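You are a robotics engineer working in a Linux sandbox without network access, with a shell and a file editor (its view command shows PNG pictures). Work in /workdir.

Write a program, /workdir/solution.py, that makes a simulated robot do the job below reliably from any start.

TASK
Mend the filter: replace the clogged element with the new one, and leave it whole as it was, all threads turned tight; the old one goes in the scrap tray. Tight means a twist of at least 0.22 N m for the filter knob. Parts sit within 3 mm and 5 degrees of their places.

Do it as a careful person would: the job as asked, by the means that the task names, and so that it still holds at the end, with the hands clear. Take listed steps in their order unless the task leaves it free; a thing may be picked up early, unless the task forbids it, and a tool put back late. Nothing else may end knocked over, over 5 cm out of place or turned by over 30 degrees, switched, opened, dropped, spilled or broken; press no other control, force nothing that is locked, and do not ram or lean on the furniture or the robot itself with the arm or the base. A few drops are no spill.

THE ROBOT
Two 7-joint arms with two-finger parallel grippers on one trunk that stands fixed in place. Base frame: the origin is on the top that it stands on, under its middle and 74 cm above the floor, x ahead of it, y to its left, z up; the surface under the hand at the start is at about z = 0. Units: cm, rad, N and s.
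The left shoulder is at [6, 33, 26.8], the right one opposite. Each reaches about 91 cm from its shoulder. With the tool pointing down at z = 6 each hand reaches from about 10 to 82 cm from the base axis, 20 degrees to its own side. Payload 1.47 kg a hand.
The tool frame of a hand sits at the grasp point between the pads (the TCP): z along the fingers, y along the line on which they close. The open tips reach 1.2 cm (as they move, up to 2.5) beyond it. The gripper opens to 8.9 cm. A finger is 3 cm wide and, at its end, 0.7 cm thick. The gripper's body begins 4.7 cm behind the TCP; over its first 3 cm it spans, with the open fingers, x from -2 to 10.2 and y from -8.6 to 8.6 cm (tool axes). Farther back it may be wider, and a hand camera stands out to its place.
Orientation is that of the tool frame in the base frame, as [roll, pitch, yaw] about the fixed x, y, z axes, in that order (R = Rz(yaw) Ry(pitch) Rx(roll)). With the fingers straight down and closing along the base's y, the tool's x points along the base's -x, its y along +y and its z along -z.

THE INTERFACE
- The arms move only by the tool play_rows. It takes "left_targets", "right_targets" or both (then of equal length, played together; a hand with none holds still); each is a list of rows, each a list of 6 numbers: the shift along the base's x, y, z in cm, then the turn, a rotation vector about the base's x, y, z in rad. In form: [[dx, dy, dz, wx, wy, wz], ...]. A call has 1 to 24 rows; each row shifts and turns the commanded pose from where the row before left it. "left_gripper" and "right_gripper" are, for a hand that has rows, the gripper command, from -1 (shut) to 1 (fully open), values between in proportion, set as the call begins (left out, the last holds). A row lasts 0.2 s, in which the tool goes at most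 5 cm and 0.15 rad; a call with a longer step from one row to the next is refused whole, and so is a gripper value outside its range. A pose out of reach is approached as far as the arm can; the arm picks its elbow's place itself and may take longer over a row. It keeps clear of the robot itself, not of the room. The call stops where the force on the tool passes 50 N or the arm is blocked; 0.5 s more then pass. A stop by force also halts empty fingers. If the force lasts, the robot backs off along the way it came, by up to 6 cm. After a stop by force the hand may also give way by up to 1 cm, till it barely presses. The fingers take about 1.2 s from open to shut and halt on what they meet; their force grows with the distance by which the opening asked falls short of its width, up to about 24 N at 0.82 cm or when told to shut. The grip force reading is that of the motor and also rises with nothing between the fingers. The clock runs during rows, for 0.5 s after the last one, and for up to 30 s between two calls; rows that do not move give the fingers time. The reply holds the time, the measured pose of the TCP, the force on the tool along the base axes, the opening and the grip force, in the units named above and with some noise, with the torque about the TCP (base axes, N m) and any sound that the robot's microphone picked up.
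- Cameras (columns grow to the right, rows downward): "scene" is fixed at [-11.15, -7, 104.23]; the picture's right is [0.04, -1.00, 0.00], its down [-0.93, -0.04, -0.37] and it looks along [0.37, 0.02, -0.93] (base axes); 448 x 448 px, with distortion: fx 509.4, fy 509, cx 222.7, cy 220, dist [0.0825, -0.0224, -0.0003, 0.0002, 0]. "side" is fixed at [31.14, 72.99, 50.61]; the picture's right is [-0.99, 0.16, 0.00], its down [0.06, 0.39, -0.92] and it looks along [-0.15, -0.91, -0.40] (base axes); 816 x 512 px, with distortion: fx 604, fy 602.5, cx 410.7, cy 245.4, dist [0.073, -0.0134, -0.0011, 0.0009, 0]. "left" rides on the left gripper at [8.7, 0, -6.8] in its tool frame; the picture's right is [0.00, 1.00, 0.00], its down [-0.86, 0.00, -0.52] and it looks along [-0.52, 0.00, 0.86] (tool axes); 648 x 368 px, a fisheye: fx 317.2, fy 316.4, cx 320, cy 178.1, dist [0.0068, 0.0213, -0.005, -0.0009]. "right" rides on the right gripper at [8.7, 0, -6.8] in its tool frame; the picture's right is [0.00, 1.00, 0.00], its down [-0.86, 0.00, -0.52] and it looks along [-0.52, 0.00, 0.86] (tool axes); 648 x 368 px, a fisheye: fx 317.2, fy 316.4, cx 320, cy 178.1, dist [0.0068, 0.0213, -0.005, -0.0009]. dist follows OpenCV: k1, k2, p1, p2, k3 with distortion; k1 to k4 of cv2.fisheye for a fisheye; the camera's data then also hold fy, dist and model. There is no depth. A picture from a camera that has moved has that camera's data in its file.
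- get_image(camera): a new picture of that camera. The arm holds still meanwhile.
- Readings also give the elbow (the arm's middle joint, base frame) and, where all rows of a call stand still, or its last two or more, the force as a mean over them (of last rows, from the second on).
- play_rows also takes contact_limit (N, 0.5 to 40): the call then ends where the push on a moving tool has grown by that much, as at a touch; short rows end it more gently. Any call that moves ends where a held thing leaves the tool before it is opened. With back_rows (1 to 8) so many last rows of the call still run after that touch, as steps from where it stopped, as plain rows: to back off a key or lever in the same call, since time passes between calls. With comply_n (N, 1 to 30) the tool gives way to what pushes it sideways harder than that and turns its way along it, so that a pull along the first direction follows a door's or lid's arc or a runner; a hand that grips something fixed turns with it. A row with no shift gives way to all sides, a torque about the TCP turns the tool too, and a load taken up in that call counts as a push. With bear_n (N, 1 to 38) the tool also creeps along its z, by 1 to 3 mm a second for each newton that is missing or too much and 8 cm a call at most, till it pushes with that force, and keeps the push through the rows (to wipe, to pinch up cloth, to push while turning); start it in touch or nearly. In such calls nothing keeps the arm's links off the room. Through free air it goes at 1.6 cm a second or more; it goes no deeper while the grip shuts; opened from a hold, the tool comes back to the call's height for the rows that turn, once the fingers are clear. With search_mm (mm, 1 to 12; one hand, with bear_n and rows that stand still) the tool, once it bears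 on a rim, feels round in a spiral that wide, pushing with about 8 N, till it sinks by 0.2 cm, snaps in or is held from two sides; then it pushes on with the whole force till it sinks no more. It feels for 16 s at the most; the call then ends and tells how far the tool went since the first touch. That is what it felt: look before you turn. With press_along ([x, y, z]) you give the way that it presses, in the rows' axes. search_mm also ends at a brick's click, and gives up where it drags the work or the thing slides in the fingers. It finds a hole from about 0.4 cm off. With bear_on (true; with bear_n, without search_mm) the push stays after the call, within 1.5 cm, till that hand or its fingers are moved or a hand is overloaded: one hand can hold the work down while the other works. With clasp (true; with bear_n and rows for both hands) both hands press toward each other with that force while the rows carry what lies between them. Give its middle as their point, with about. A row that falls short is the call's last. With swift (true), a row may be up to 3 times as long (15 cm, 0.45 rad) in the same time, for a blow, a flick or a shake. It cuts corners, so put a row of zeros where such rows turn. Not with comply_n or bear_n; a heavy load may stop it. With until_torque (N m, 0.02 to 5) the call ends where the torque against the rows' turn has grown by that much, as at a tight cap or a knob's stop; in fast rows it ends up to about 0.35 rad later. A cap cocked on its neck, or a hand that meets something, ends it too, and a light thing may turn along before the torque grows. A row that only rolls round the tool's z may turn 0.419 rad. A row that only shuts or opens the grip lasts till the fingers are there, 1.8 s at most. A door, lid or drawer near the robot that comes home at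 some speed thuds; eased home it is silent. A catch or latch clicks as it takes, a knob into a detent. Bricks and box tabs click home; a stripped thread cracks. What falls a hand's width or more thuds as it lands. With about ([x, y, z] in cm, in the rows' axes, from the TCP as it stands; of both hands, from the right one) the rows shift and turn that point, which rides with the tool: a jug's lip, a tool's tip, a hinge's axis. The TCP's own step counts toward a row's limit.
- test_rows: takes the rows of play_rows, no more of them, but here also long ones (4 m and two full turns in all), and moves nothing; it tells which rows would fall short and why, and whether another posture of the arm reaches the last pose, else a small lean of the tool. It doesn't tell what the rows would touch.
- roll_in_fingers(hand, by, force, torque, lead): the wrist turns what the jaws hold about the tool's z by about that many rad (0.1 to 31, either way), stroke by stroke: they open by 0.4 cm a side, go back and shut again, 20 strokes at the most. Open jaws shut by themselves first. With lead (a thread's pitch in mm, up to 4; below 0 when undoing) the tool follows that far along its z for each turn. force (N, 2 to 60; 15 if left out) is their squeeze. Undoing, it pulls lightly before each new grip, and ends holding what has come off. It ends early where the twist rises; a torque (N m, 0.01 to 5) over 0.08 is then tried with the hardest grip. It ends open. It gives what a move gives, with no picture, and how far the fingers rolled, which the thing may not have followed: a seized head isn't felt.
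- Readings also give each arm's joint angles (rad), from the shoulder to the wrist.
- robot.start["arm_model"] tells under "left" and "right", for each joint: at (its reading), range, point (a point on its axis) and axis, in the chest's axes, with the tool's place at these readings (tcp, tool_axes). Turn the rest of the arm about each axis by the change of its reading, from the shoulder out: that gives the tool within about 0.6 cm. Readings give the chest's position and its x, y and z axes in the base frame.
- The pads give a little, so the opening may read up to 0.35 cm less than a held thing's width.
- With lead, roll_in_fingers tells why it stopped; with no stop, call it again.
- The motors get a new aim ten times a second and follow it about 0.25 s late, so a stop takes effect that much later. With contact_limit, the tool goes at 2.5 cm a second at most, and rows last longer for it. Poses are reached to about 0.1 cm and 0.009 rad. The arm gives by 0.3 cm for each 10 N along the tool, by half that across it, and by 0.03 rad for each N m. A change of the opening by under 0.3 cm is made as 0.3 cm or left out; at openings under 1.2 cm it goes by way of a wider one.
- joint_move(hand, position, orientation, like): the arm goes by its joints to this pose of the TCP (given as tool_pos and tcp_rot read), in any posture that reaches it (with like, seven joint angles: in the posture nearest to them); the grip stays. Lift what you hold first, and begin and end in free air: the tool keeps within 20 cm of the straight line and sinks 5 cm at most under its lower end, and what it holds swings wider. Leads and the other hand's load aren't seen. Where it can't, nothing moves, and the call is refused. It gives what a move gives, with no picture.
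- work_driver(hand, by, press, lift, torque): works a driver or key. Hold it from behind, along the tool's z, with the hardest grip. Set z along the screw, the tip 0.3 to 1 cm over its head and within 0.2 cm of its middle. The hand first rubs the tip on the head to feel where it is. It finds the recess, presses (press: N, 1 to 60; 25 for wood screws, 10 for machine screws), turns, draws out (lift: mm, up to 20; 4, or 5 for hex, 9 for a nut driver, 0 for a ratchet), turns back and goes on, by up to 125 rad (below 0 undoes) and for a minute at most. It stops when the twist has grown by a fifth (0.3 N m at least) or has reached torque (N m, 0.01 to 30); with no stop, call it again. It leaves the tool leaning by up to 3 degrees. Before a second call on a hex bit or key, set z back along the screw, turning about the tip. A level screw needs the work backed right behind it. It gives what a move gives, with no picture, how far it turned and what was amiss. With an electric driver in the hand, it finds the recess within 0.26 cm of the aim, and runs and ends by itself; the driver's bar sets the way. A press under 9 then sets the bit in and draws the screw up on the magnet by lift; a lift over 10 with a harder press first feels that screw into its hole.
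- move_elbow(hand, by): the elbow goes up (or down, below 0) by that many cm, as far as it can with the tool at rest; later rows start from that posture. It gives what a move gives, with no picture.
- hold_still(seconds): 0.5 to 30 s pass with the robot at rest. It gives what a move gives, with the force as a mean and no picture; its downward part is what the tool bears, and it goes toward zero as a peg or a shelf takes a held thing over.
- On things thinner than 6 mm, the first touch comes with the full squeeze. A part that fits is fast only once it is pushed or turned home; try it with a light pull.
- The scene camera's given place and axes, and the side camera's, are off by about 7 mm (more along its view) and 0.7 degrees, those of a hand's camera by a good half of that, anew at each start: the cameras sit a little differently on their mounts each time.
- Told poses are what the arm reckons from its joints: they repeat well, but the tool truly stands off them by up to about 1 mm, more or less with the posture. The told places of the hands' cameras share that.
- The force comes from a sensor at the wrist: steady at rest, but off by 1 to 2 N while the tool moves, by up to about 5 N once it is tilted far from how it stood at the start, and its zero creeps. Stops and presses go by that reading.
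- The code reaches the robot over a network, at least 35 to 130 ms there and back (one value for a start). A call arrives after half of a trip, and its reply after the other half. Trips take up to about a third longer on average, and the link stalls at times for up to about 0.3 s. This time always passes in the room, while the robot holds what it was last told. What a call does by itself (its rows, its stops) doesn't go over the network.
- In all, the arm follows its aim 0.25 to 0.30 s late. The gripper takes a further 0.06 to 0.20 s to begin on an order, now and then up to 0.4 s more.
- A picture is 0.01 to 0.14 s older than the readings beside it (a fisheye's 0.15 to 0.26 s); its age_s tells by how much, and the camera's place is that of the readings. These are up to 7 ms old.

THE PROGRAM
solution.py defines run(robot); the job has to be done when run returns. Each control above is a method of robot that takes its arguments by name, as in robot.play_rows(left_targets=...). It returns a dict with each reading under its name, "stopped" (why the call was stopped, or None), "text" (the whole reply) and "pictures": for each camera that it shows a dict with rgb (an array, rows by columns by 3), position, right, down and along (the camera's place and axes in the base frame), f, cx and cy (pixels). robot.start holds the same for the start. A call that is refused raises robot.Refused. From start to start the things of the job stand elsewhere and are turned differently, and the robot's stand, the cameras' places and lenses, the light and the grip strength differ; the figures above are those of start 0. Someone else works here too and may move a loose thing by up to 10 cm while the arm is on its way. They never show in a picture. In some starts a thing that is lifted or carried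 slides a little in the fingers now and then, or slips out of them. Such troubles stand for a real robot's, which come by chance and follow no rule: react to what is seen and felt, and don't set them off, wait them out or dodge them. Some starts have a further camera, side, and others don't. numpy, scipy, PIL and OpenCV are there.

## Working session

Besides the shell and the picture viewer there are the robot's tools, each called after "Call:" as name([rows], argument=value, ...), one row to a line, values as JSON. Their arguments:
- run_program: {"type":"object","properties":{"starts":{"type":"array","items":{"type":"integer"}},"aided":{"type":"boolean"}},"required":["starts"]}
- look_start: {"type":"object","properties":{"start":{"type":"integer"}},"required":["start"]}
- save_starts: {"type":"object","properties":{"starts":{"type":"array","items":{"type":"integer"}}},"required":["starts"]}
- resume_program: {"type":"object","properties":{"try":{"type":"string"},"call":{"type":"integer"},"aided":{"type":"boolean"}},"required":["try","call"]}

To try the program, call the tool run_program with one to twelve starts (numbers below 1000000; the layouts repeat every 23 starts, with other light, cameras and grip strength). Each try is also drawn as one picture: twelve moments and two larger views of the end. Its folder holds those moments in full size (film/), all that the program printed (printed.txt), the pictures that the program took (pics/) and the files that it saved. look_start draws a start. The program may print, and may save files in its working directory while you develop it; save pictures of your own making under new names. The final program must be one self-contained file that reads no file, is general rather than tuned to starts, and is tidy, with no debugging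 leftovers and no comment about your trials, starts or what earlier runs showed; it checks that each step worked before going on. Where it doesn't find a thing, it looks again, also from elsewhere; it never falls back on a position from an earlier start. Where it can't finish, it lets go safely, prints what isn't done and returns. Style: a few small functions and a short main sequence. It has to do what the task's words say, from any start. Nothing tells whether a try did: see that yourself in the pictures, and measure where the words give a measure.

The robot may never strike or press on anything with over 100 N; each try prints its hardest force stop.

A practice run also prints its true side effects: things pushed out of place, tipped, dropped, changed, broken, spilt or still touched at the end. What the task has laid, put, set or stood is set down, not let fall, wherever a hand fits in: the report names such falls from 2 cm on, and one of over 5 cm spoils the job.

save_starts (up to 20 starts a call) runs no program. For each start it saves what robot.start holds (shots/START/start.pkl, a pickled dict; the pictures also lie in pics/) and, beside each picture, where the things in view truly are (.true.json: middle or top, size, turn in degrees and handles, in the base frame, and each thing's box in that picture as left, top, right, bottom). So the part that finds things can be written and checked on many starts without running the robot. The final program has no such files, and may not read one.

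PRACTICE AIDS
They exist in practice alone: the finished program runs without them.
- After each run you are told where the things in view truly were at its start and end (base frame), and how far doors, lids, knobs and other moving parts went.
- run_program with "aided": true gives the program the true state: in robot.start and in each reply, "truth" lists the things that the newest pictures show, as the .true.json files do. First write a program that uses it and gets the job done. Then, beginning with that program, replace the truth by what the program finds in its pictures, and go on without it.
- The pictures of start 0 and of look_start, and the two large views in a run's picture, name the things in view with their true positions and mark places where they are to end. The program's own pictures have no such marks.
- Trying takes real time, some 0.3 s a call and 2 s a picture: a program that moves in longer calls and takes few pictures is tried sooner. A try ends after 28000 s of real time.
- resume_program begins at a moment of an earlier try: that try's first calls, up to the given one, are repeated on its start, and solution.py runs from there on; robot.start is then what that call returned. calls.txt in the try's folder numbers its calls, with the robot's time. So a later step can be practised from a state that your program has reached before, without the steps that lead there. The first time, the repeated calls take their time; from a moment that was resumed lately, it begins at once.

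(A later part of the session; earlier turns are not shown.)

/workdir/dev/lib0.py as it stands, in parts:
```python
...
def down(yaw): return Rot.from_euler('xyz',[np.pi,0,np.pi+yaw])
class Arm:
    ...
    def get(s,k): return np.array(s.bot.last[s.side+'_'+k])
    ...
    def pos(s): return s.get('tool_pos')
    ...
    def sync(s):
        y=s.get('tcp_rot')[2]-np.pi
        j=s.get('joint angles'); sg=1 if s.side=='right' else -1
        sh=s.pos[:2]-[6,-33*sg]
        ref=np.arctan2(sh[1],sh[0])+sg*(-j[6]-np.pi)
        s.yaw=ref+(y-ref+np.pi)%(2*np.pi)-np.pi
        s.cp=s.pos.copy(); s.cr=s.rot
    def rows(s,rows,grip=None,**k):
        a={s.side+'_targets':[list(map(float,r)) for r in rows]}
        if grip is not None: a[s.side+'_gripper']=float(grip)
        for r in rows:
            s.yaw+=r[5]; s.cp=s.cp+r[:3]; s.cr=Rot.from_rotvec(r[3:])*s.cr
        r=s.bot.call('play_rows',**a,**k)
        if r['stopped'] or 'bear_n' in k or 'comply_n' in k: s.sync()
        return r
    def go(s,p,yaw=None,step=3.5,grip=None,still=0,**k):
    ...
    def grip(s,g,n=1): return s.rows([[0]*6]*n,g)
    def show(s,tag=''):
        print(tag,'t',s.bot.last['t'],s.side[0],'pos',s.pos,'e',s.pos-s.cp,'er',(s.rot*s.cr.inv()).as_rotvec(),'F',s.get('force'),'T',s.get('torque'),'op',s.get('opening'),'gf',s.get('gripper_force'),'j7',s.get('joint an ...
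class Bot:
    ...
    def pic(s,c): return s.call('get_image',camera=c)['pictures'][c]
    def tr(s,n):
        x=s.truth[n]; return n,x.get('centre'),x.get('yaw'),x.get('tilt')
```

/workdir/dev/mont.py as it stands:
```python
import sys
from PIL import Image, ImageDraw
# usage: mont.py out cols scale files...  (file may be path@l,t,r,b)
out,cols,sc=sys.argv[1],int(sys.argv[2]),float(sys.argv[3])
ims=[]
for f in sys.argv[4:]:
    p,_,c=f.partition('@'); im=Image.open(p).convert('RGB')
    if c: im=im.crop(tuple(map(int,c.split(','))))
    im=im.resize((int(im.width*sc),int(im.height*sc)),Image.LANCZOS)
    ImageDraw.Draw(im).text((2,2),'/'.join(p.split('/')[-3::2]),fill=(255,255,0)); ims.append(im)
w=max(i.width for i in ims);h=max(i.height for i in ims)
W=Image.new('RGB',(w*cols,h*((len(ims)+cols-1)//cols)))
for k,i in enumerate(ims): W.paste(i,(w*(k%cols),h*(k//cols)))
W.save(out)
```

```bash
cd /workdir; cat runs/006_start0/printed.txt | cut -c1-190| head -32; ls runs/006_start0/pics | grep png | tr '\n' ' '; tail -3 runs/006_start0/calls.txt; P=runs/006_start0/pics; python3 dev/mont.py v/a.png 5 1.15 $(ls $P/*right.png | tail -n +2 | sed 's/$/@170,30,480,368/')
```

```text
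-1.5705926535897934
      fine [-0.03  0.05  0.02] [ 0.    -0.007 -0.004] -> [-0.02 -0.07  0.03]
      fine [-0.02 -0.07  0.03] [-0.001  0.002 -0.002] -> [0.08 0.04 0.03]
      fine [0.08 0.04 0.03] [-0.001  0.002  0.007] -> [-0.03  0.04 -0.07]
      fine [-0.03  0.04 -0.07] [ 0.     0.002 -0.002] -> [-0.02 -0.06  0.08]
      fine [-0.02 -0.06  0.08] [ 0.     0.002 -0.002] -> [ 0.01 -0.02 -0.08]
      fine [ 0.01 -0.02 -0.08] [ 0.    -0.007 -0.002] -> [0.01 0.04 0.05]
 t 147.2 r pos [22.29 -0.04 20.95] e [-0.   -0.02 -0.06] er [0.    0.004 0.005] F [-0.2 -0.2 -0.2] T [ 0.03 -0.02  0.  ] op 1.27 gf 24.1 j7 -2.07
still t 148.3 r pos [22.29 -0.02 20.94] e [-0.    0.   -0.07] er [0.    0.004 0.005] F [ 0.  -0.3 -0.5] T [0.04 0.   0.  ] op 1.27 gf 23.8 j7 -2.07
still t 149.3 r pos [22.29 -0.03 20.94] e [-0.   -0.01 -0.07] er [0.    0.004 0.005] F [ 0.  -0.1 -0.4] T [0.01 0.01 0.01] op 1.27 gf 23.8 j7 -2.07
still t 150.3 r pos [22.29 -0.03 20.94] e [-0.   -0.01 -0.07] er [0.    0.004 0.005] F [ 0.  -0.2 -0.3] T [0.04 0.01 0.  ] op 1.27 gf 24.2 j7 -2.07
still t 151.3 r pos [22.29 -0.03 20.94] e [-0.   -0.01 -0.07] er [0.    0.004 0.005] F [ 0.  -0.1 -0.4] T [0.02 0.   0.01] op 1.27 gf 23.8 j7 -2.07
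dx t 152.2 r pos [22.29 -0.03 20.94] e [-0.02 -0.01 -0.07] er [0.    0.004 0.005] F [ 0.  -0.1 -0.4] T [ 0.01 -0.01  0.  ] op 1.27 gf 23.8 j7 -2.07
dx t 153.0 r pos [22.29 -0.03 20.94] e [-0.04 -0.01 -0.07] er [0.    0.004 0.005] F [ 0.1  0.  -0.2] T [0.01 0.02 0.  ] op 1.27 gf 23.9 j7 -2.07
dx t 153.8 r pos [22.41 -0.04 20.96] e [ 0.06 -0.02 -0.05] er [0.    0.004 0.005] F [-0.2  0.   0. ] T [ 0.   -0.03  0.01] op 1.27 gf 24.3 j7 -2.072
dx t 154.7 r pos [22.4  -0.04 20.96] e [ 0.03 -0.02 -0.05] er [0.    0.004 0.005] F [ 0.  -0.1 -0.2] T [0.01 0.   0.01] op 1.27 gf 23.5 j7 -2.072
dx t 155.5 r pos [22.4  -0.04 20.96] e [ 0.01 -0.02 -0.05] er [0.    0.004 0.005] F [-0.2  0.  -0.2] T [ 0.   -0.03  0.01] op 1.27 gf 23.5 j7 -2.072
dx t 156.3 r pos [22.4  -0.04 20.96] e [-0.01 -0.02 -0.05] er [0.    0.004 0.005] F [-0.1  0.  -0.3] T [ 0.01 -0.02  0.01] op 1.27 gf 23.3 j7 -2.072
 t 160.2 r pos [ 32.06 -15.98   4.9 ] e [0.06 0.02 0.1 ] er [0.001 0.    0.   ] F [0.5 0.  0.4] T [0.   0.08 0.  ] op 1.27 gf 24.3 j7 -2.512
   >> play_rows ["stopped in row 8 (right hand): the force on the tool changed by as much as was asked; the commanded pose now lies on the row's line, as far along as the tool got"]
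touch t 162.4 r pos [ 32.03 -15.93   4.31] e [0. 0. 0.] er [0. 0. 0.] F [0.  0.  0.1] T [0.02 0.03 0.  ] op 1.27 gf 23.9 j7 -2.517
open t 163.9 r pos [ 32.03 -15.93   4.3 ] e [ 0.    0.   -0.01] er [-0.001 -0.    -0.005] F [ 0.3  0.1 -0.1] T [-0.01  0.04  0.  ] op 5.32 gf 0.1 j7 -2.513
('filter knob', [32.1, -15.9, 1.5], 180.0, 0)
hood t 173.5 r pos [22.32  0.01 13.63] e [0.02 0.01 0.03] er [-0.002  0.002 -0.002] F [0.1 0.3 0.1] T [ 0.03  0.05 -0.01] op 3.59 gf 23.4 j7 -2.059
hood up t 178.9 r pos [22.29  0.01 25.06] e [-0.01  0.01  0.06] er [-0.002  0.002 -0.002] F [-0.1 -0.2 -1.1] T [ 0.03 -0.01  0.  ] op 3.59 gf 23.5 j7 -2.07
('filter hood', [22.3, 0.1, 19.3], -90.0, 0)
 t 182.9 r pos [ 14.02 -17.1   11.29] e [ 0.02 -0.1   0.09] er [-0.004  0.     0.   ] F [ 0.  -0.4 -1. ] T [0.05 0.   0.01] op 3.59 gf 23.4 j7 -2.098
   >> play_rows ["stopped in row 13 (right hand): the force on the tool changed by as much as was asked; the commanded pose now lies on the row's line, as far along as the tool got"]
touch t 187.2 r pos [ 13.98 -17.03  10.25] e [0. 0. 0.] er [0. 0. 0.] F [ 0.1 -0.3  0.2] T [0.05 0.03 0.01] op 3.59 gf 23.8 j7 -1.239
open t 188.7 r pos [ 13.98 -17.03  10.24] e [ 0.    0.   -0.01] er [0. 0. 0.] F [ 0.3  0.1 -0.1] T [0.   0.05 0.01] op 6.24 gf 0.1 j7 -1.239
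('filter hood', [13.9, -17.0, 4.5], -90.0, 0)
plate t 197.8 r pos [22.31 -0.02 11.78] e [ 0.01 -0.02 -0.02] er [ 0.004  0.    -0.001] F [ 0.3 -0.3 -0.1] T [0.05 0.04 0.  ] op 2.19 gf 24.3 j7 -1.222
098_scene.png 124_right.png 126_right.png 129_right.png 133_right.png 134_side.png 136_right.png 137_side.png 144_right.png 146_right.png 150_right.png 151_side.png 154_right.png 155_side.png 157_right.png 158_side.png 166_right.png 168_right.png 172_right.png 173_side.png 175_right.png 177_right.png 178_side.png 180_right.png 181_side.png 189_right.png 192_right.png 195_right.png 196_side.png 197_scene.png 163 245.5 s get_image
164 245.6 s get_image
165 245.8 s get_image
```

View /workdir/v/a.png

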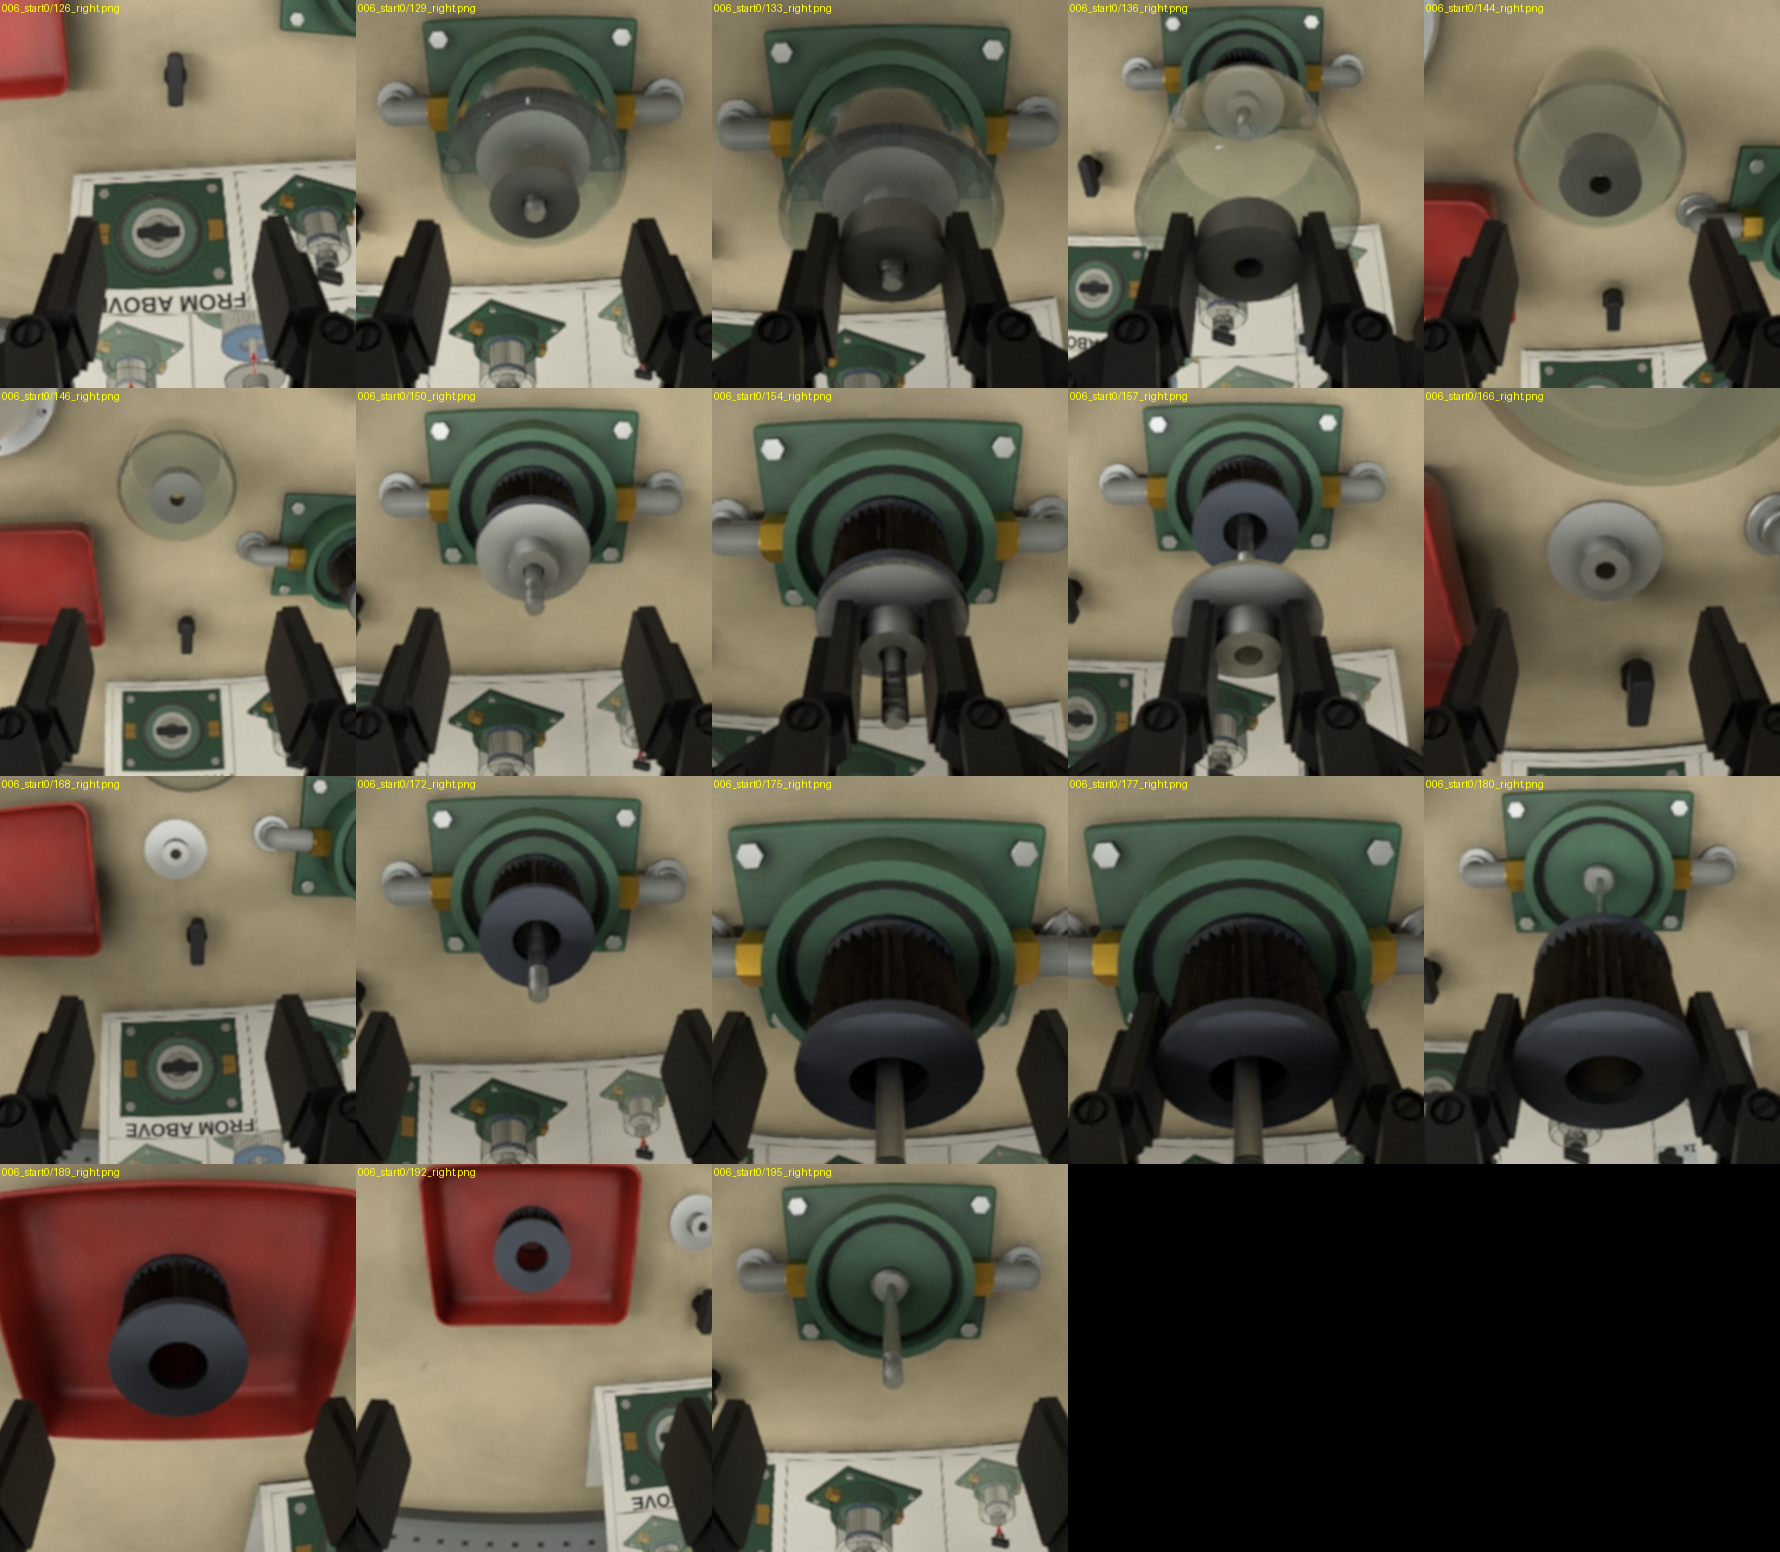

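```bash
cd /workdir; cat dev/lib0.py > solution.py; cat >> solution.py <<'E'
def run(robot):
    b=Bot(robot); L,R=b.L,b.R
    c=np.array([22.3,0.0])
    def at(A,p,yaw=None,**k):
        A.sync(); A.go(p,yaw,**k)
    def probe(A,z0,z1,offs,lim=4):
        for o in offs:
            at(A,[*(c+o),z0]); p=A.pos
            n=min(24,int((z0-z1)/0.2)); A.rows([[0,0,(z1-z0)/n,0,0,0]]*n,contact_limit=lim)
            print('off',o,'real',(p[:2]-c),'end',A.pos-[*c,0],'F',A.F)
            A.sync(); A.go([*A.pos[:2],z0])
    at(R,[30,-30,30])
    at(L,[18.7,21.7,14],0); b.pic('left'); at(L,[18.7,21.7,5.1]); L.grip(-1); L.show(); b.pic('left')
    at(L,[18.7,21.7,21]); at(L,[*c,21]); b.pic('left'); at(L,[*c,13])
    probe(L,11,8,[(0,0),(0.15,0),(0.3,0),(0.45,0),(0.6,0),(0,0.2),(0,0.4),(0,0)])
    at(L,[*c,8.55]); L.grip(1); b.pic('left'); print(b.tr('new element')); at(L,[*c,24]); at(L,[25,35,30])
    at(R,[23.93,-17.9,20]); at(R,[23.93,-17.9,2.9],grip=0.4); R.grip(-1); at(R,[23.93,-17.9,20]); at(R,[*c,20])
    probe(R,17,15,[(0,0),(0.1,0),(0.2,0),(0.3,0),(0.4,0),(0,0.15),(0,0.25),(0,0.35),(0,0)])
    at(R,[*c,15]); probe(R,14,11,[(0,0)]); at(R,[*c,11.85]); R.grip(0.4); b.pic('right'); print(b.tr('hold-down plate'))
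    at(R,[*c,20]); at(R,[13.92,-17,20]); at(R,[13.92,-17,10.25]); R.grip(-1); at(R,[13.92,-17,25]); at(R,[*c,25]); at(R,[*c,17]); b.pic('right')
    probe(R,17,13,[(0,0),(0.1,0),(0.2,0),(0.3,0),(0.4,0),(0,0.15),(0,0.25),(0,0.35),(0,0)])
    at(R,[*c,13.7]); R.grip(0.4); b.pic('right'); print(b.tr('filter hood'))
    at(R,[*c,22]); at(R,[32.06,-15.92,22]); at(R,[32.06,-15.92,4.0]); R.grip(-1); R.show(); at(R,[32.06,-15.92,22]); at(R,[*c,22]); b.pic('right')
    probe(R,18.2,16.2,[(0,0),(0.1,0),(0.2,0),(0.3,0),(0.4,0),(0,0.15),(0,0.25),(0,0.35),(0,0)]); b.pic('right'); print(b.tr('filter knob'))
E
```

```text
(no output)
```

Call:
resume_program(try="runs/006_start0", call=165, aided=true)

```text
start 0: the program ran to its end; ended at 468 s after 151 calls; force stops 0; side effects: lf knob is still touched; picture: runs/007_start0/film.png
truly, at the start (base frame, cm): new element middle [18.7, 21.7, 2.8], turned -18.0 degrees; hold-down plate middle [22.3, 0.0, 9.7], turned -90.0 degrees; filter hood middle [22.3, 0.0, 7.9], turned -90.0 degrees; filter knob middle [22.3, 0.0, 14.0], turned -90.0 degrees; clogged element middle [22.3, 0.0, 6.2], turned -90.0 degrees; tray top [25.8, -33.0, 0.4], turned -90.0 degrees; leaflet middle [50.8, -4.7, 13.3], turned -87.0 degrees; scrap tray middle [25.8, -33.0, 1.8], turned -90.0 degrees; tool box lid middle [55.2, 47.0, 16.7], turned to -0.0 degrees (shut 0.0, open 105.0)
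truly, at the end (base frame, cm): new element middle [22.3, 0.0, 6.2], turned -17.0 degrees; hold-down plate middle [22.3, 0.0, 9.7], turned -90.0 degrees; filter hood middle [22.2, -0.1, 8.6], turned -89.0 degrees; filter knob middle [22.0, 0.0, 15.6], turned 180.0 degrees; clogged element middle [25.7, -32.9, 3.2], turned -90.0 degrees; tray top [25.8, -33.0, 0.4], turned -90.0 degrees; leaflet middle [50.8, -4.7, 13.3], turned -87.0 degrees; tool box lid middle [55.2, 47.0, 16.7], turned to -0.0 degrees (shut 0.0, open 105.0); scrap tray middle [25.8, -33.0, 1.8], turned -90.0 degrees; tool box middle [55.3, 47.0, 6.2], turned -87.0 degrees
truly, parts that move: tool box lid turns from 0 (shut) to 105 (open) degrees: -0 at the start, -0 to -0 on the way, -0 at the end
4)
 t 425.8 r pos [ 32.06 -15.89   4.05] e [-0.    0.03  0.05] er [-0.002 -0.002  0.002] F [-0.1  0.1  0.3] T [-0.01  0.    0.01] op 1.32 gf 23.9 j7 -2.091
   >> play_rows ["stopped in row 7 (right hand): the force on the tool changed by as much as was asked; the commanded pose now lies on the row's line, as far along as the tool got"]
off (0, 0) real [-0.1   0.08] end [-0.01  0.05 17.22] F [ 0.3 -2.3  1.7]
   >> play_rows ["stopped in row 7 (right hand): the force on the tool changed by as much as was asked; the commanded pose now lies on the row's line, as far along as the tool got"]
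off (0.1, 0) real [ 0.08 -0.06] end [ 0.03  0.   17.2 ] F [0.  0.2 0. ]
   >> play_rows ["stopped in row 7 (right hand): the force on the tool changed by as much as was asked; the commanded pose now lies on the row's line, as far along as the tool got"]
off (0.2, 0) real [0.22 0.  ] end [ 0.12 -0.01 17.22] F [-2.2 -0.3  1.4]
   >> play_rows ["stopped in row 7 (right hand): the force on the tool changed by as much as was asked; the commanded pose now lies on the row's line, as far along as the tool got"]
off (0.3, 0) real [ 0.31 -0.  ] end [ 0.2  -0.01 17.21] F [-2.4 -0.4  1.3]
   >> play_rows ["stopped in row 7 (right hand): the force on the tool changed by as much as was asked; the commanded pose now lies on the row's line, as far along as the tool got"]
off (0.4, 0) real [0.35 0.12] end [ 0.26  0.02 17.23] F [-1.8 -0.2  1.2]
   >> play_rows ["stopped in row 7 (right hand): the force on the tool changed by as much as was asked; the commanded pose now lies on the row's line, as far along as the tool got"]
off (0, 0.15) real [-0.09  0.15] end [-0.05  0.17 17.24] F [0.1 0.  0.7]
   >> play_rows ["stopped in row 7 (right hand): the force on the tool changed by as much as was asked; the commanded pose now lies on the row's line, as far along as the tool got"]
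off (0, 0.25) real [-0.03  0.26] end [-0.03  0.28 17.22] F [-0.1  0.1  0.6]
   >> play_rows ["stopped in row 7 (right hand): the force on the tool changed by as much as was asked; the commanded pose now lies on the row's line, as far along as the tool got"]
off (0, 0.35) real [-0.07  0.37] end [-0.03  0.37 17.24] F [-0.2 -0.2  0.4]
   >> play_rows ["stopped in row 7 (right hand): the force on the tool changed by as much as was asked; the commanded pose now lies on the row's line, as far along as the tool got"]
off (0, 0) real [-0.09  0.01] end [ 0.1  -0.03 17.23] F [1.7 0.1 0.6]
('filter knob', [22.0, 0.0, 15.6], 180.0, 1)
```

```bash
cd /workdir; grep -v "changed by as much" runs/007_start0/printed.txt | cut -c1-190; tail -2 runs/007_start0/calls.txt
```

```text
 t 255.3 l pos [18.73 21.74  5.17] e [0.03 0.04 0.07] er [-0.002  0.003 -0.002] F [-0.1  0.4  0.5] T [-0.02 -0.02  0.  ] op 5.43 gf 23.2 j7 -1.611
off (0, 0) real [-0.02  0.01] end [-0.02 -0.04  8.55] F [-0.4  0.7  0.7]
off (0.15, 0) real [ 0.15 -0.05] end [ 0.11 -0.03  9.16] F [-0.5  0.5 -0.2]
off (0.3, 0) real [ 0.29 -0.03] end [ 0.32 -0.07  9.37] F [-0.6  0.3  0.7]
off (0.45, 0) real [0.49 0.04] end [0.46 0.05 9.36] F [0.1 0.7 0.7]
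off (0.6, 0) real [0.52 0.01] end [ 0.59 -0.03  9.36] F [-0.1  0.7  0.8]
off (0, 0.2) real [0.08 0.22] end [0.04 0.11 8.57] F [-0.3 -0.6  0.5]
off (0, 0.4) real [0.01 0.35] end [0.03 0.33 9.35] F [-0.2  0.6  0.7]
off (0, 0) real [ 0.02 -0.03] end [-0.02 -0.05  8.56] F [-0.1  0.5  0.5]
('new element', [22.3, -0.1, 6.2], -17.0, 0)
off (0, 0) real [-0.01 -0.07] end [ 0.02 -0.04 15.05] F [ 0.3  0.  -0.8]
off (0.1, 0) real [0.14 0.05] end [ 0.15  0.08 16.05] F [0.3 0.6 0.1]
off (0.2, 0) real [0.15 0.03] end [ 0.18  0.07 16.06] F [ 0.3 -0.4  0.6]
off (0.3, 0) real [ 0.27 -0.  ] end [ 0.29  0.05 16.06] F [0.2 0.  0.3]
off (0.4, 0) real [0.34 0.02] end [ 0.36  0.02 16.05] F [0.5 0.2 0. ]
off (0, 0.15) real [0.03 0.14] end [ 0.03  0.18 16.06] F [ 0.3 -0.1  0.6]
off (0, 0.25) real [0.05 0.25] end [ 0.03  0.29 16.04] F [0.  0.5 0.3]
off (0, 0.35) real [0.   0.39] end [ 0.08  0.43 16.06] F [ 0.4 -0.4  0.5]
off (0, 0) real [-0.03  0.08] end [-0.02  0.02 15.04] F [ 0.2  0.  -0.6]
off (0, 0) real [ 0.03 -0.07] end [ 0.    0.03 11.81] F [ 0.  -0.1  0.2]
('hold-down plate', [22.3, 0.0, 9.7], -90.0, 0)
off (0, 0) real [0.   0.01] end [ 0.06  0.08 14.68] F [ 0.1 -0.2  0.2]
off (0.1, 0) real [0.06 0.1 ] end [ 0.05  0.05 16.35] F [ 0.   0.  -1.3]
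off (0.2, 0) real [0.2  0.01] end [ 0.26  0.04 16.36] F [0.5 0.  0.3]
off (0.3, 0) real [ 0.36 -0.01] end [ 0.36  0.03 16.35] F [0.  0.  0.4]
off (0.4, 0) real [0.37 0.02] end [ 0.38  0.05 16.36] F [ 0.3 -0.1  0.3]
off (0, 0.15) real [-0.03  0.17] end [-0.03  0.15 16.3 ] F [ 0.3 -0.9 -0.2]
off (0, 0.25) real [0.05 0.32] end [ 0.07  0.33 16.35] F [ 0.3 -0.2  0.1]
off (0, 0.35) real [0.01 0.4 ] end [ 0.03  0.41 16.36] F [0.2 0.3 0.3]
off (0, 0) real [ 0.05 -0.  ] end [ 0.04  0.04 13.74] F [ 0.1 -0.3  0.5]
('filter hood', [22.2, -0.1, 8.6], -89.0, 4)
 t 425.8 r pos [ 32.06 -15.89   4.05] e [-0.    0.03  0.05] er [-0.002 -0.002  0.002] F [-0.1  0.1  0.3] T [-0.01  0.    0.01] op 1.32 gf 23.9 j7 -2.091
off (0, 0) real [-0.1   0.08] end [-0.01  0.05 17.22] F [ 0.3 -2.3  1.7]
off (0.1, 0) real [ 0.08 -0.06] end [ 0.03  0.   17.2 ] F [0.  0.2 0. ]
off (0.2, 0) real [0.22 0.  ] end [ 0.12 -0.01 17.22] F [-2.2 -0.3  1.4]
off (0.3, 0) real [ 0.31 -0.  ] end [ 0.2  -0.01 17.21] F [-2.4 -0.4  1.3]
off (0.4, 0) real [0.35 0.12] end [ 0.26  0.02 17.23] F [-1.8 -0.2  1.2]
off (0, 0.15) real [-0.09  0.15] end [-0.05  0.17 17.24] F [0.1 0.  0.7]
off (0, 0.25) real [-0.03  0.26] end [-0.03  0.28 17.22] F [-0.1  0.1  0.6]
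off (0, 0.35) real [-0.07  0.37] end [-0.03  0.37 17.24] F [-0.2 -0.2  0.4]
off (0, 0) real [-0.09  0.01] end [ 0.1  -0.03 17.23] F [1.7 0.1 0.6]
('filter knob', [22.0, 0.0, 15.6], 180.0, 1)
315 468.3 s play_rows
316 468.4 s get_image
```

```bash
cd /workdir; P=runs/007_start0/pics; ls $P | grep png | tr '\n' ' '; python3 dev/mont.py v/a.png 4 1.4 $(ls $P/*right.png $P/*left.png | sed 's/$/@170,30,480,368/'); ls runs/007_start0/film;  python3 dev/mont.py v/b.png 4 3 runs/006_start0/pics/{137,158,181,196}_side.png@320,220,460,420
```

```text
199_scene.png 202_left.png 205_left.png 209_left.png 239_left.png 284_right.png 292_right.png 324_right.png 332_right.png 361_right.png 00_139s.png
01_155s.png
02_174s.png
03_194s.png
04_217s.png
05_241s.png
06_275s.png
07_306s.png
08_340s.png
09_382s.png
10_424s.png
11_468s.png
```

View /workdir/v/a.png

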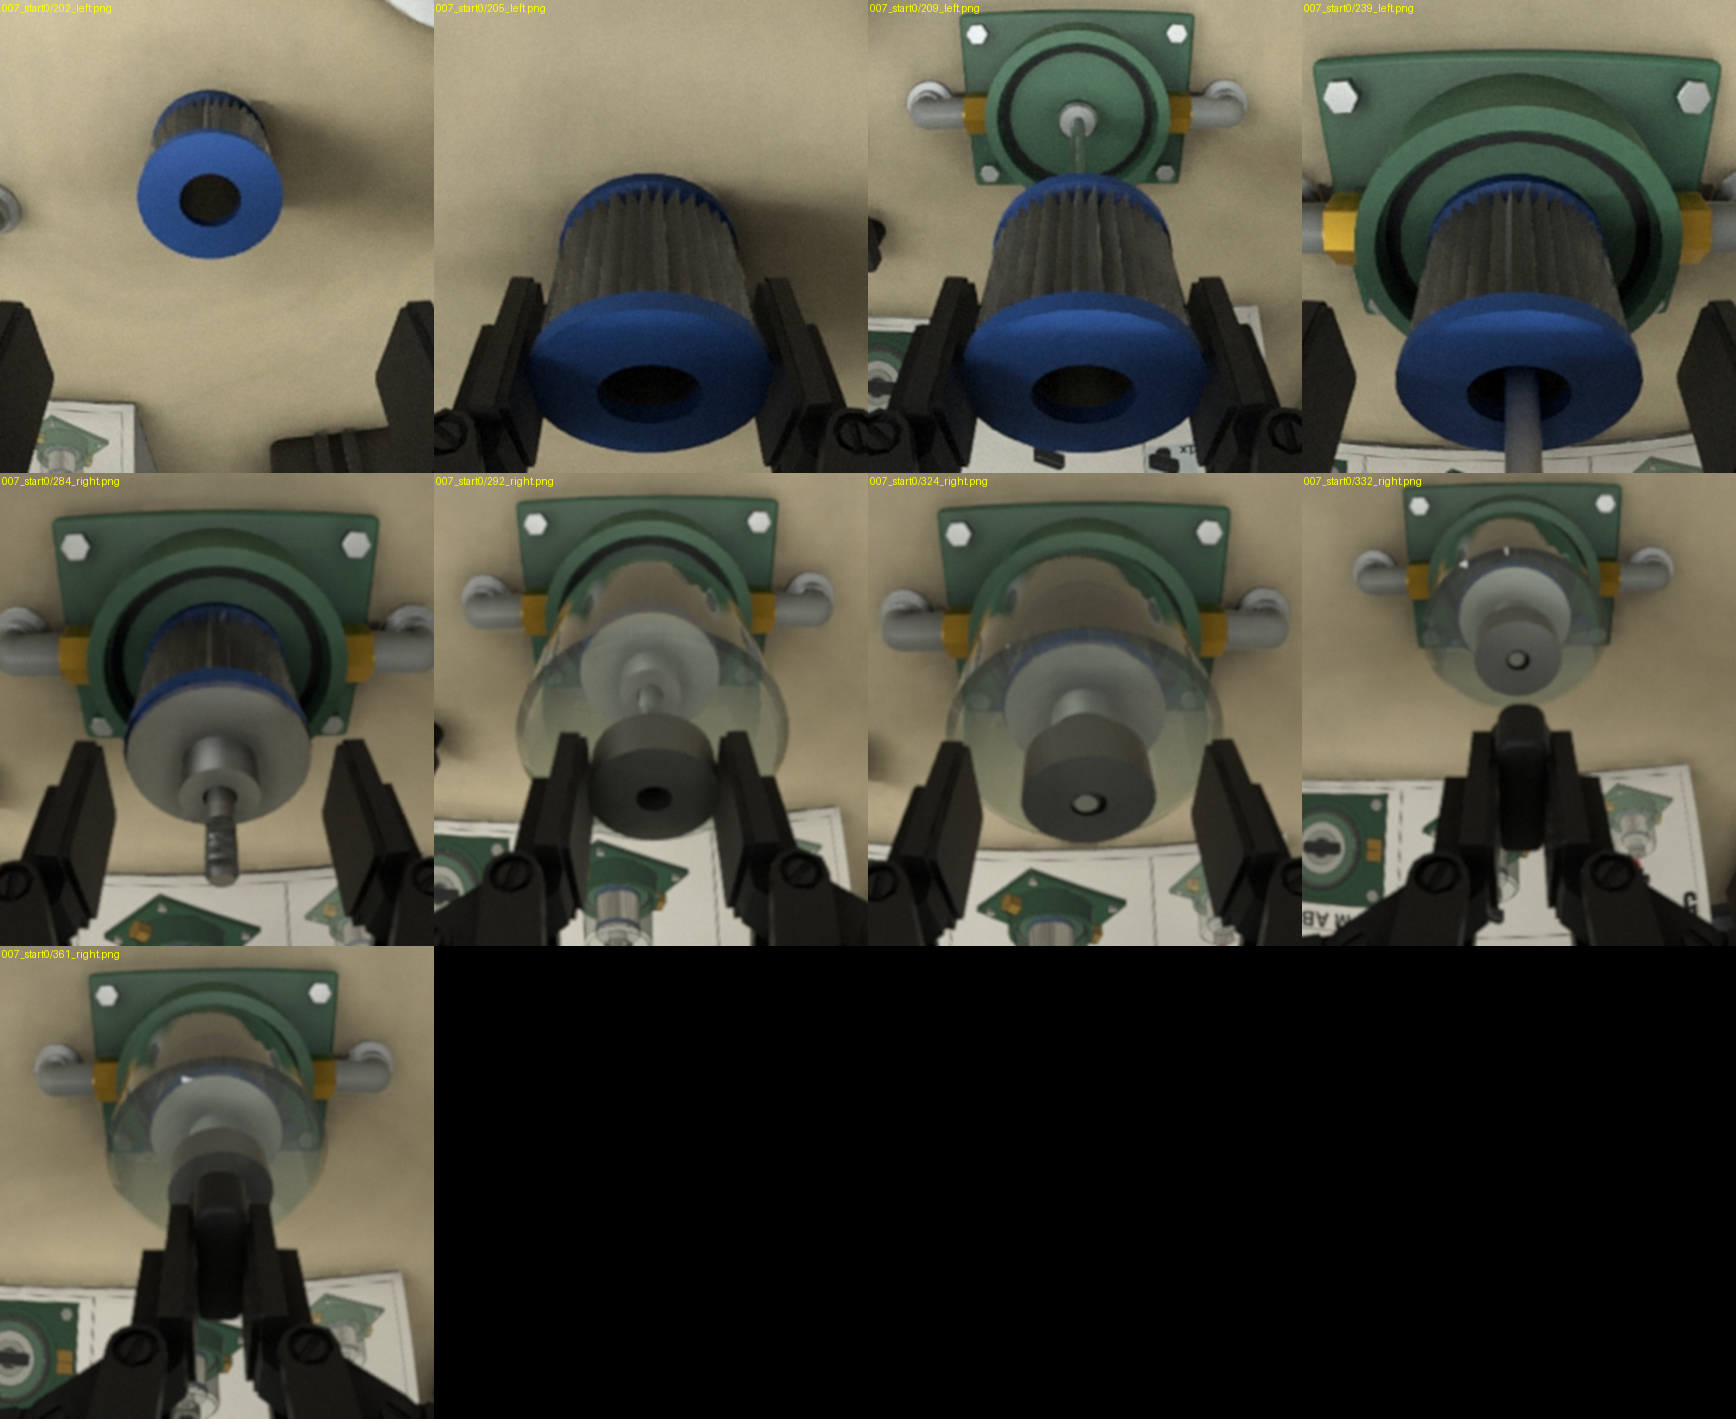

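View /workdir/v/b.png

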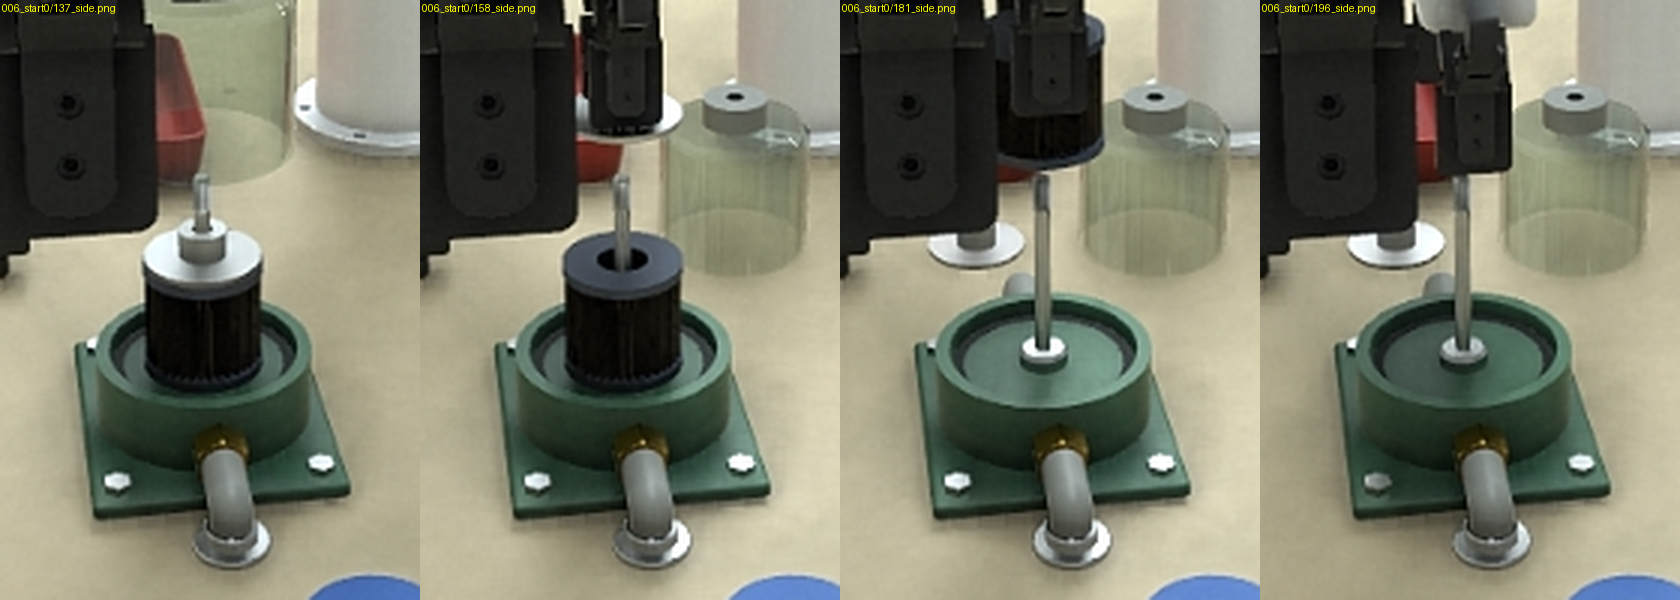

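```bash
cd /workdir; cat dev/lib0.py > solution.py; cat >> solution.py <<'E'
def run(robot):
    b=Bot(robot); L,R=b.L,b.R
    c=np.array([22.3,0.0])
    def at(A,p,yaw=None,**k):
        A.sync(); A.go(p,yaw,**k)
    def search(A,name,cam,z0,z1,offs,bear=6):
        for o in offs:
            at(A,[*(c+o),z0]); p=A.pos
            n=min(24,int((z0-z1)/0.15)); r=A.rows([[0,0,(z1-z0)/n,0,0,0]]*n,contact_limit=2.5)
            print('off',o,'real',(p[:2]-c),'end',A.pos-[*c,0],'F',A.F)
            if r['stopped']:
                A.rows([[0]*6]*2,bear_n=bear,search_mm=5); A.show('  searched'); b.pic(cam); print(b.tr(name))
            A.sync(); A.go([*A.pos[:2],z0])
    at(R,[30,-30,30])
    at(L,[18.7,21.7,14],0); at(L,[18.7,21.7,5.1]); L.grip(-1)
    at(L,[18.7,21.7,21]); at(L,[*c,21]); at(L,[*c,13])
    search(L,'new element','left',10.5,8.8,[(0.3,0),(-0.35,0),(0,0.4),(0.4,0.4)])
    at(L,[*c,8.55],contact_limit=3); L.grip(1); b.pic('left'); print(b.tr('new element')); at(L,[*c,24]); at(L,[25,35,30])
    at(R,[23.93,-17.9,20]); at(R,[23.93,-17.9,2.9],grip=0.4); R.grip(-1); at(R,[23.93,-17.9,20]); at(R,[*c,20])
    search(R,'hold-down plate','right',16.6,15.5,[(0.2,0),(-0.3,0),(0,0.3),(0.3,0.3),(0,0)])
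    at(R,[*c,11.85],contact_limit=3); R.grip(0.4); b.pic('right'); print(b.tr('hold-down plate'))
    at(R,[*c,20]); at(R,[13.92,-17,20]); at(R,[13.92,-17,10.25]); R.grip(-1); b.pic('right'); at(R,[13.92,-17,25]); at(R,[*c,25]); at(R,[*c,17]); b.pic('right'); print(b.tr('filter hood'))
    at(R,[*c,15.2],contact_limit=2); R.show(); b.pic('right'); print(b.tr('filter hood'))
E
```

```text
(no output)
```

Call:
resume_program(try="runs/006_start0", call=165, aided=true)

```text
start 0: the program ran to its end; ended at 401 s after 74 calls; force stops 0; side effects: lf hood is still touched; picture: runs/008_start0/film.png
truly, at the start (base frame, cm): new element middle [18.7, 21.7, 2.8], turned -18.0 degrees; hold-down plate middle [22.3, 0.0, 9.7], turned -90.0 degrees; filter hood middle [22.3, 0.0, 7.9], turned -90.0 degrees; filter knob middle [22.3, 0.0, 14.0], turned -90.0 degrees; clogged element middle [22.3, 0.0, 6.2], turned -90.0 degrees; tray top [25.8, -33.0, 0.4], turned -90.0 degrees; leaflet middle [50.8, -4.7, 13.3], turned -87.0 degrees; scrap tray middle [25.8, -33.0, 1.8], turned -90.0 degrees; tool box lid middle [55.2, 47.0, 16.7], turned to -0.0 degrees (shut 0.0, open 105.0)
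truly, at the end (base frame, cm): new element middle [22.3, 0.1, 6.2], turned -16.0 degrees; hold-down plate middle [22.3, 0.1, 9.7], turned -90.0 degrees; filter hood middle [22.3, 0.0, 9.4], turned -90.0 degrees; filter knob middle [32.1, -15.9, 1.5], turned 180.0 degrees; clogged element middle [25.7, -32.9, 3.2], turned -90.0 degrees; tray top [25.8, -33.0, 0.4], turned -90.0 degrees; leaflet middle [50.8, -4.7, 13.3], turned -87.0 degrees; tool box lid middle [55.2, 47.0, 16.7], turned to -0.0 degrees (shut 0.0, open 105.0); scrap tray middle [25.8, -33.0, 1.8], turned -90.0 degrees; tool box middle [55.3, 47.0, 6.2], turned -87.0 degrees
truly, parts that move: tool box lid turns from 0 (shut) to 105 (open) degrees: -0 at the start, -0 to -0 on the way, -0 at the end
d t 339.2 r pos [22.3  -0.02 11.84] e [0. 0. 0.] er [0. 0. 0.] F [ 0.5 -0.1  0.8] T [-0.06  0.08  0.02] op 2.19 gf 23.7 j7 -1.792
('hold-down plate', [22.3, 0.0, 9.7], -90.0, 0)
   >> play_rows ["stopped in row 5 (right hand): the force on the tool changed by as much as was asked; the commanded pose now lies on the row's line, as far along as the tool got"]
off (-0.3, 0) real [-0.33  0.01] end [-0.3   0.04 16.1 ] F [0.5 0.3 0.3]
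   >> play_rows ['the right tool went since the first touch: [0.22, -0.04, -4.28]', 'stopped in row 2 (right hand): it sank and bears again, or is held from two sides; the commanded pose is now the measured one']
  searched t 350.1 r pos [22.2   0.04 11.81] e [0. 0. 0.] er [0. 0. 0.] F [ 0.  -0.1  0.4] T [-0.04  0.03  0.02] op 2.19 gf 24.2 j7 -1.803
('hold-down plate', [22.2, 0.1, 9.7], -90.0, 0)
   >> play_rows ["stopped in row 6 (right hand): the force on the tool changed by as much as was asked; the commanded pose now lies on the row's line, as far along as the tool got"]
off (0, 0.3) real [-0.03  0.38] end [ 0.    0.35 16.07] F [0.5 0.1 0.1]
   >> play_rows ['the right tool went since the first touch: [-0.05, -0.36, -4.28]', 'stopped in row 2 (right hand): it sank and bears again, or is held from two sides; the commanded pose is now the measured one']
  searched t 363.2 r pos [22.25  0.02 11.83] e [0. 0. 0.] er [0. 0. 0.] F [ 0.3 -0.2 -0.8] T [0.03 0.04 0.03] op 2.19 gf 23.7 j7 -1.836
('hold-down plate', [22.2, 0.0, 9.7], -90.0, 0)
   >> play_rows ["stopped in row 6 (right hand): the force on the tool changed by as much as was asked; the commanded pose now lies on the row's line, as far along as the tool got"]
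off (0.3, 0.3) real [0.34 0.25] end [ 0.33  0.32 16.08] F [-0.1  0.1  0.4]
   >> play_rows ['the right tool went since the first touch: [-0.35, -0.33, -4.28]', 'stopped in row 2 (right hand): it sank and bears again, or is held from two sides; the commanded pose is now the measured one']
  searched t 376.9 r pos [22.32  0.03 11.8 ] e [0. 0. 0.] er [0. 0. 0.] F [ 0.2 -0.3  0.7] T [-0.01  0.04  0.02] op 2.19 gf 23.8 j7 -1.841
('hold-down plate', [22.3, 0.1, 9.7], -90.0, 0)
off (0, 0) real [-0.06  0.03] end [-0.05  0.02 15.36] F [ 0.  -0.2 -0.9]
('hold-down plate', [22.3, 0.1, 9.7], -90.0, 0)
('filter hood', [22.3, 0.1, 11.3], -90.0, 1)
 t 400.4 r pos [22.26 -0.02 15.16] e [-0.04 -0.02 -0.04] er [ 0.002  0.002 -0.002] F [ 0.1  0.1 -0.8] T [0.   0.   0.01] op 3.59 gf 23.6 j7 -1.815
('filter hood', [22.3, 0.0, 9.4], -90.0, 0)
```

```bash
cd /workdir; grep -v "changed by as much" runs/008_start0/printed.txt | cut -c1-330 | head -24; tail -2 runs/008_start0/calls.txt
```

```text
off (0.3, 0) real [ 0.28 -0.02] end [ 0.17 -0.06  9.11] F [-1.   0.9  0. ]
   >> play_rows ['the left tool went since the first touch: [-0.12, 0.07, 0.01]']
  searched t 282.4 l pos [22.37  0.07  8.5 ] e [0. 0. 0.] er [0. 0. 0.] F [-0.2  2.7  6. ] T [-0.11  0.    0.  ] op 5.43 gf 22.7 j7 -1.25
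('new element', [22.3, 0.0, 6.2], -17.0, 1)
off (-0.35, 0) real [-0.34 -0.02] end [-0.35 -0.02  9.26] F [0.  0.4 0.6]
   >> play_rows ['the left tool went since the first touch: [0.38, 0.09, -0.76]', 'stopped in row 2 (left hand): it sank and bears again, or is held from two sides; the commanded pose is now the measured one']
  searched t 293.5 l pos [22.31  0.03  8.5 ] e [0. 0. 0.] er [0. 0. 0.] F [0.  0.3 0.7] T [-0.06 -0.06  0.01] op 5.43 gf 23.0 j7 -1.26
('new element', [22.2, 0.0, 6.2], -17.0, 0)
off (0, 0.4) real [-0.02  0.35] end [-0.01  0.36  9.26] F [-0.5  0.3  0.1]
   >> play_rows ['the left tool went since the first touch: [0.09, -0.18, -0.75]', 'stopped in row 2 (left hand): it sank and bears again, or is held from two sides; the commanded pose is now the measured one']
  searched t 302.5 l pos [22.38  0.12  8.49] e [0. 0. 0.] er [0. 0. 0.] F [-0.5  1.2  1. ] T [-0.06 -0.06  0.01] op 5.43 gf 23.2 j7 -1.272
('new element', [22.3, 0.1, 6.2], -17.0, 1)
off (0.4, 0.4) real [0.32 0.38] end [0.38 0.29 9.24] F [-0.2  0.5  0.7]
   >> play_rows ['the left tool went since the first touch: [-0.24, -0.16, -0.73]', 'stopped in row 2 (left hand): it sank and bears again, or is held from two sides; the commanded pose is now the measured one']
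  searched t 312.0 l pos [22.48  0.16  8.51] e [0. 0. 0.] er [0. 0. 0.] F [-0.4  0.1  1.2] T [ 0.   -0.05  0.01] op 5.43 gf 22.9 j7 -1.281
('new element', [22.4, 0.1, 6.2], -17.0, 1)
('new element', [22.3, 0.0, 6.2], -16.0, 0)
off (0.2, 0) real [ 0.23 -0.11] end [ 0.2  -0.04 16.11] F [ 0.4 -0.3  0.4]
   >> play_rows ['the right tool went since the first touch: [-0.18, -0.01, -4.28]', 'stopped in row 2 (right hand): it sank and bears again, or is held from two sides; the commanded pose is now the measured one']
  searched t 339.2 r pos [22.3  -0.02 11.84] e [0. 0. 0.] er [0. 0. 0.] F [ 0.5 -0.1  0.8] T [-0.06  0.08  0.02] op 2.19 gf 23.7 j7 -1.792
('hold-down plate', [22.3, 0.0, 9.7], -90.0, 0)
off (-0.3, 0) real [-0.33  0.01] end [-0.3   0.04 16.1 ] F [0.5 0.3 0.3]
   >> play_rows ['the right tool went since the first touch: [0.22, -0.04, -4.28]', 'stopped in row 2 (right hand): it sank and bears again, or is held from two sides; the commanded pose is now the measured one']
  searched t 350.1 r pos [22.2   0.04 11.81] e [0. 0. 0.] er [0. 0. 0.] F [ 0.  -0.1  0.4] T [-0.04  0.03  0.02] op 2.19 gf 24.2 j7 -1.803
238 400.4 s play_rows
239 400.5 s get_image
```

```bash
cd /workdir; cat dev/lib0.py > solution.py; cat >> solution.py <<'E'
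def run(robot):
    b=Bot(robot); L,R=b.L,b.R
    c=np.array([22.3,0.0])
    def at(A,p,yaw=None,**k):
        A.sync(); A.go(p,yaw,**k)
    def search(A,name,cam,z0,z1,offs,bear=5):
        for o in offs:
            at(A,[*(c+o),z0]); p=A.pos
            n=min(24,int((z0-z1)/0.15)); r=A.rows([[0,0,(z1-z0)/n,0,0,0]]*n,contact_limit=2.5)
            print('off',o,'real',(p[:2]-c),'end',A.pos-[*c,0],'F',A.F)
            if r['stopped']:
                A.rows([[0]*6]*2,bear_n=bear,search_mm=5); A.show('  searched'); b.pic(cam); print(b.tr(name))
            A.sync(); A.go([*A.pos[:2],z0])
    # rim clearance by tilt
    for ax,a in [(4,0),(4,0.01),(4,0.02),(4,0.03),(4,-0.01),(4,-0.02),(4,-0.03),(3,0.015),(3,0.03),(3,-0.015),(3,-0.03)]:
        at(R,[*c,15.1]); w=[0]*6; w[ax]=a
        R.rows([w],about=[0,0,-3]); R.sync()
        R.rows([[0,0,-0.07,0,0,0]]*14,contact_limit=1.2); b.pic('right')
        print(ax,a,'end',R.pos-[*c,0],(R.rot*down(0).inv()).as_rotvec(),'F',R.F,R.get('torque'),b.tr('filter hood'))
        R.sync(); R.go([*R.pos[:2],15.1])
    at(R,[*c,15.1]); at(R,[*c,17])
    search(R,'filter hood','right',16.9,15.8,[(0.2,0),(-0.3,0),(0,0.3),(0.3,-0.3)])
E
```

```text
(no output)
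```

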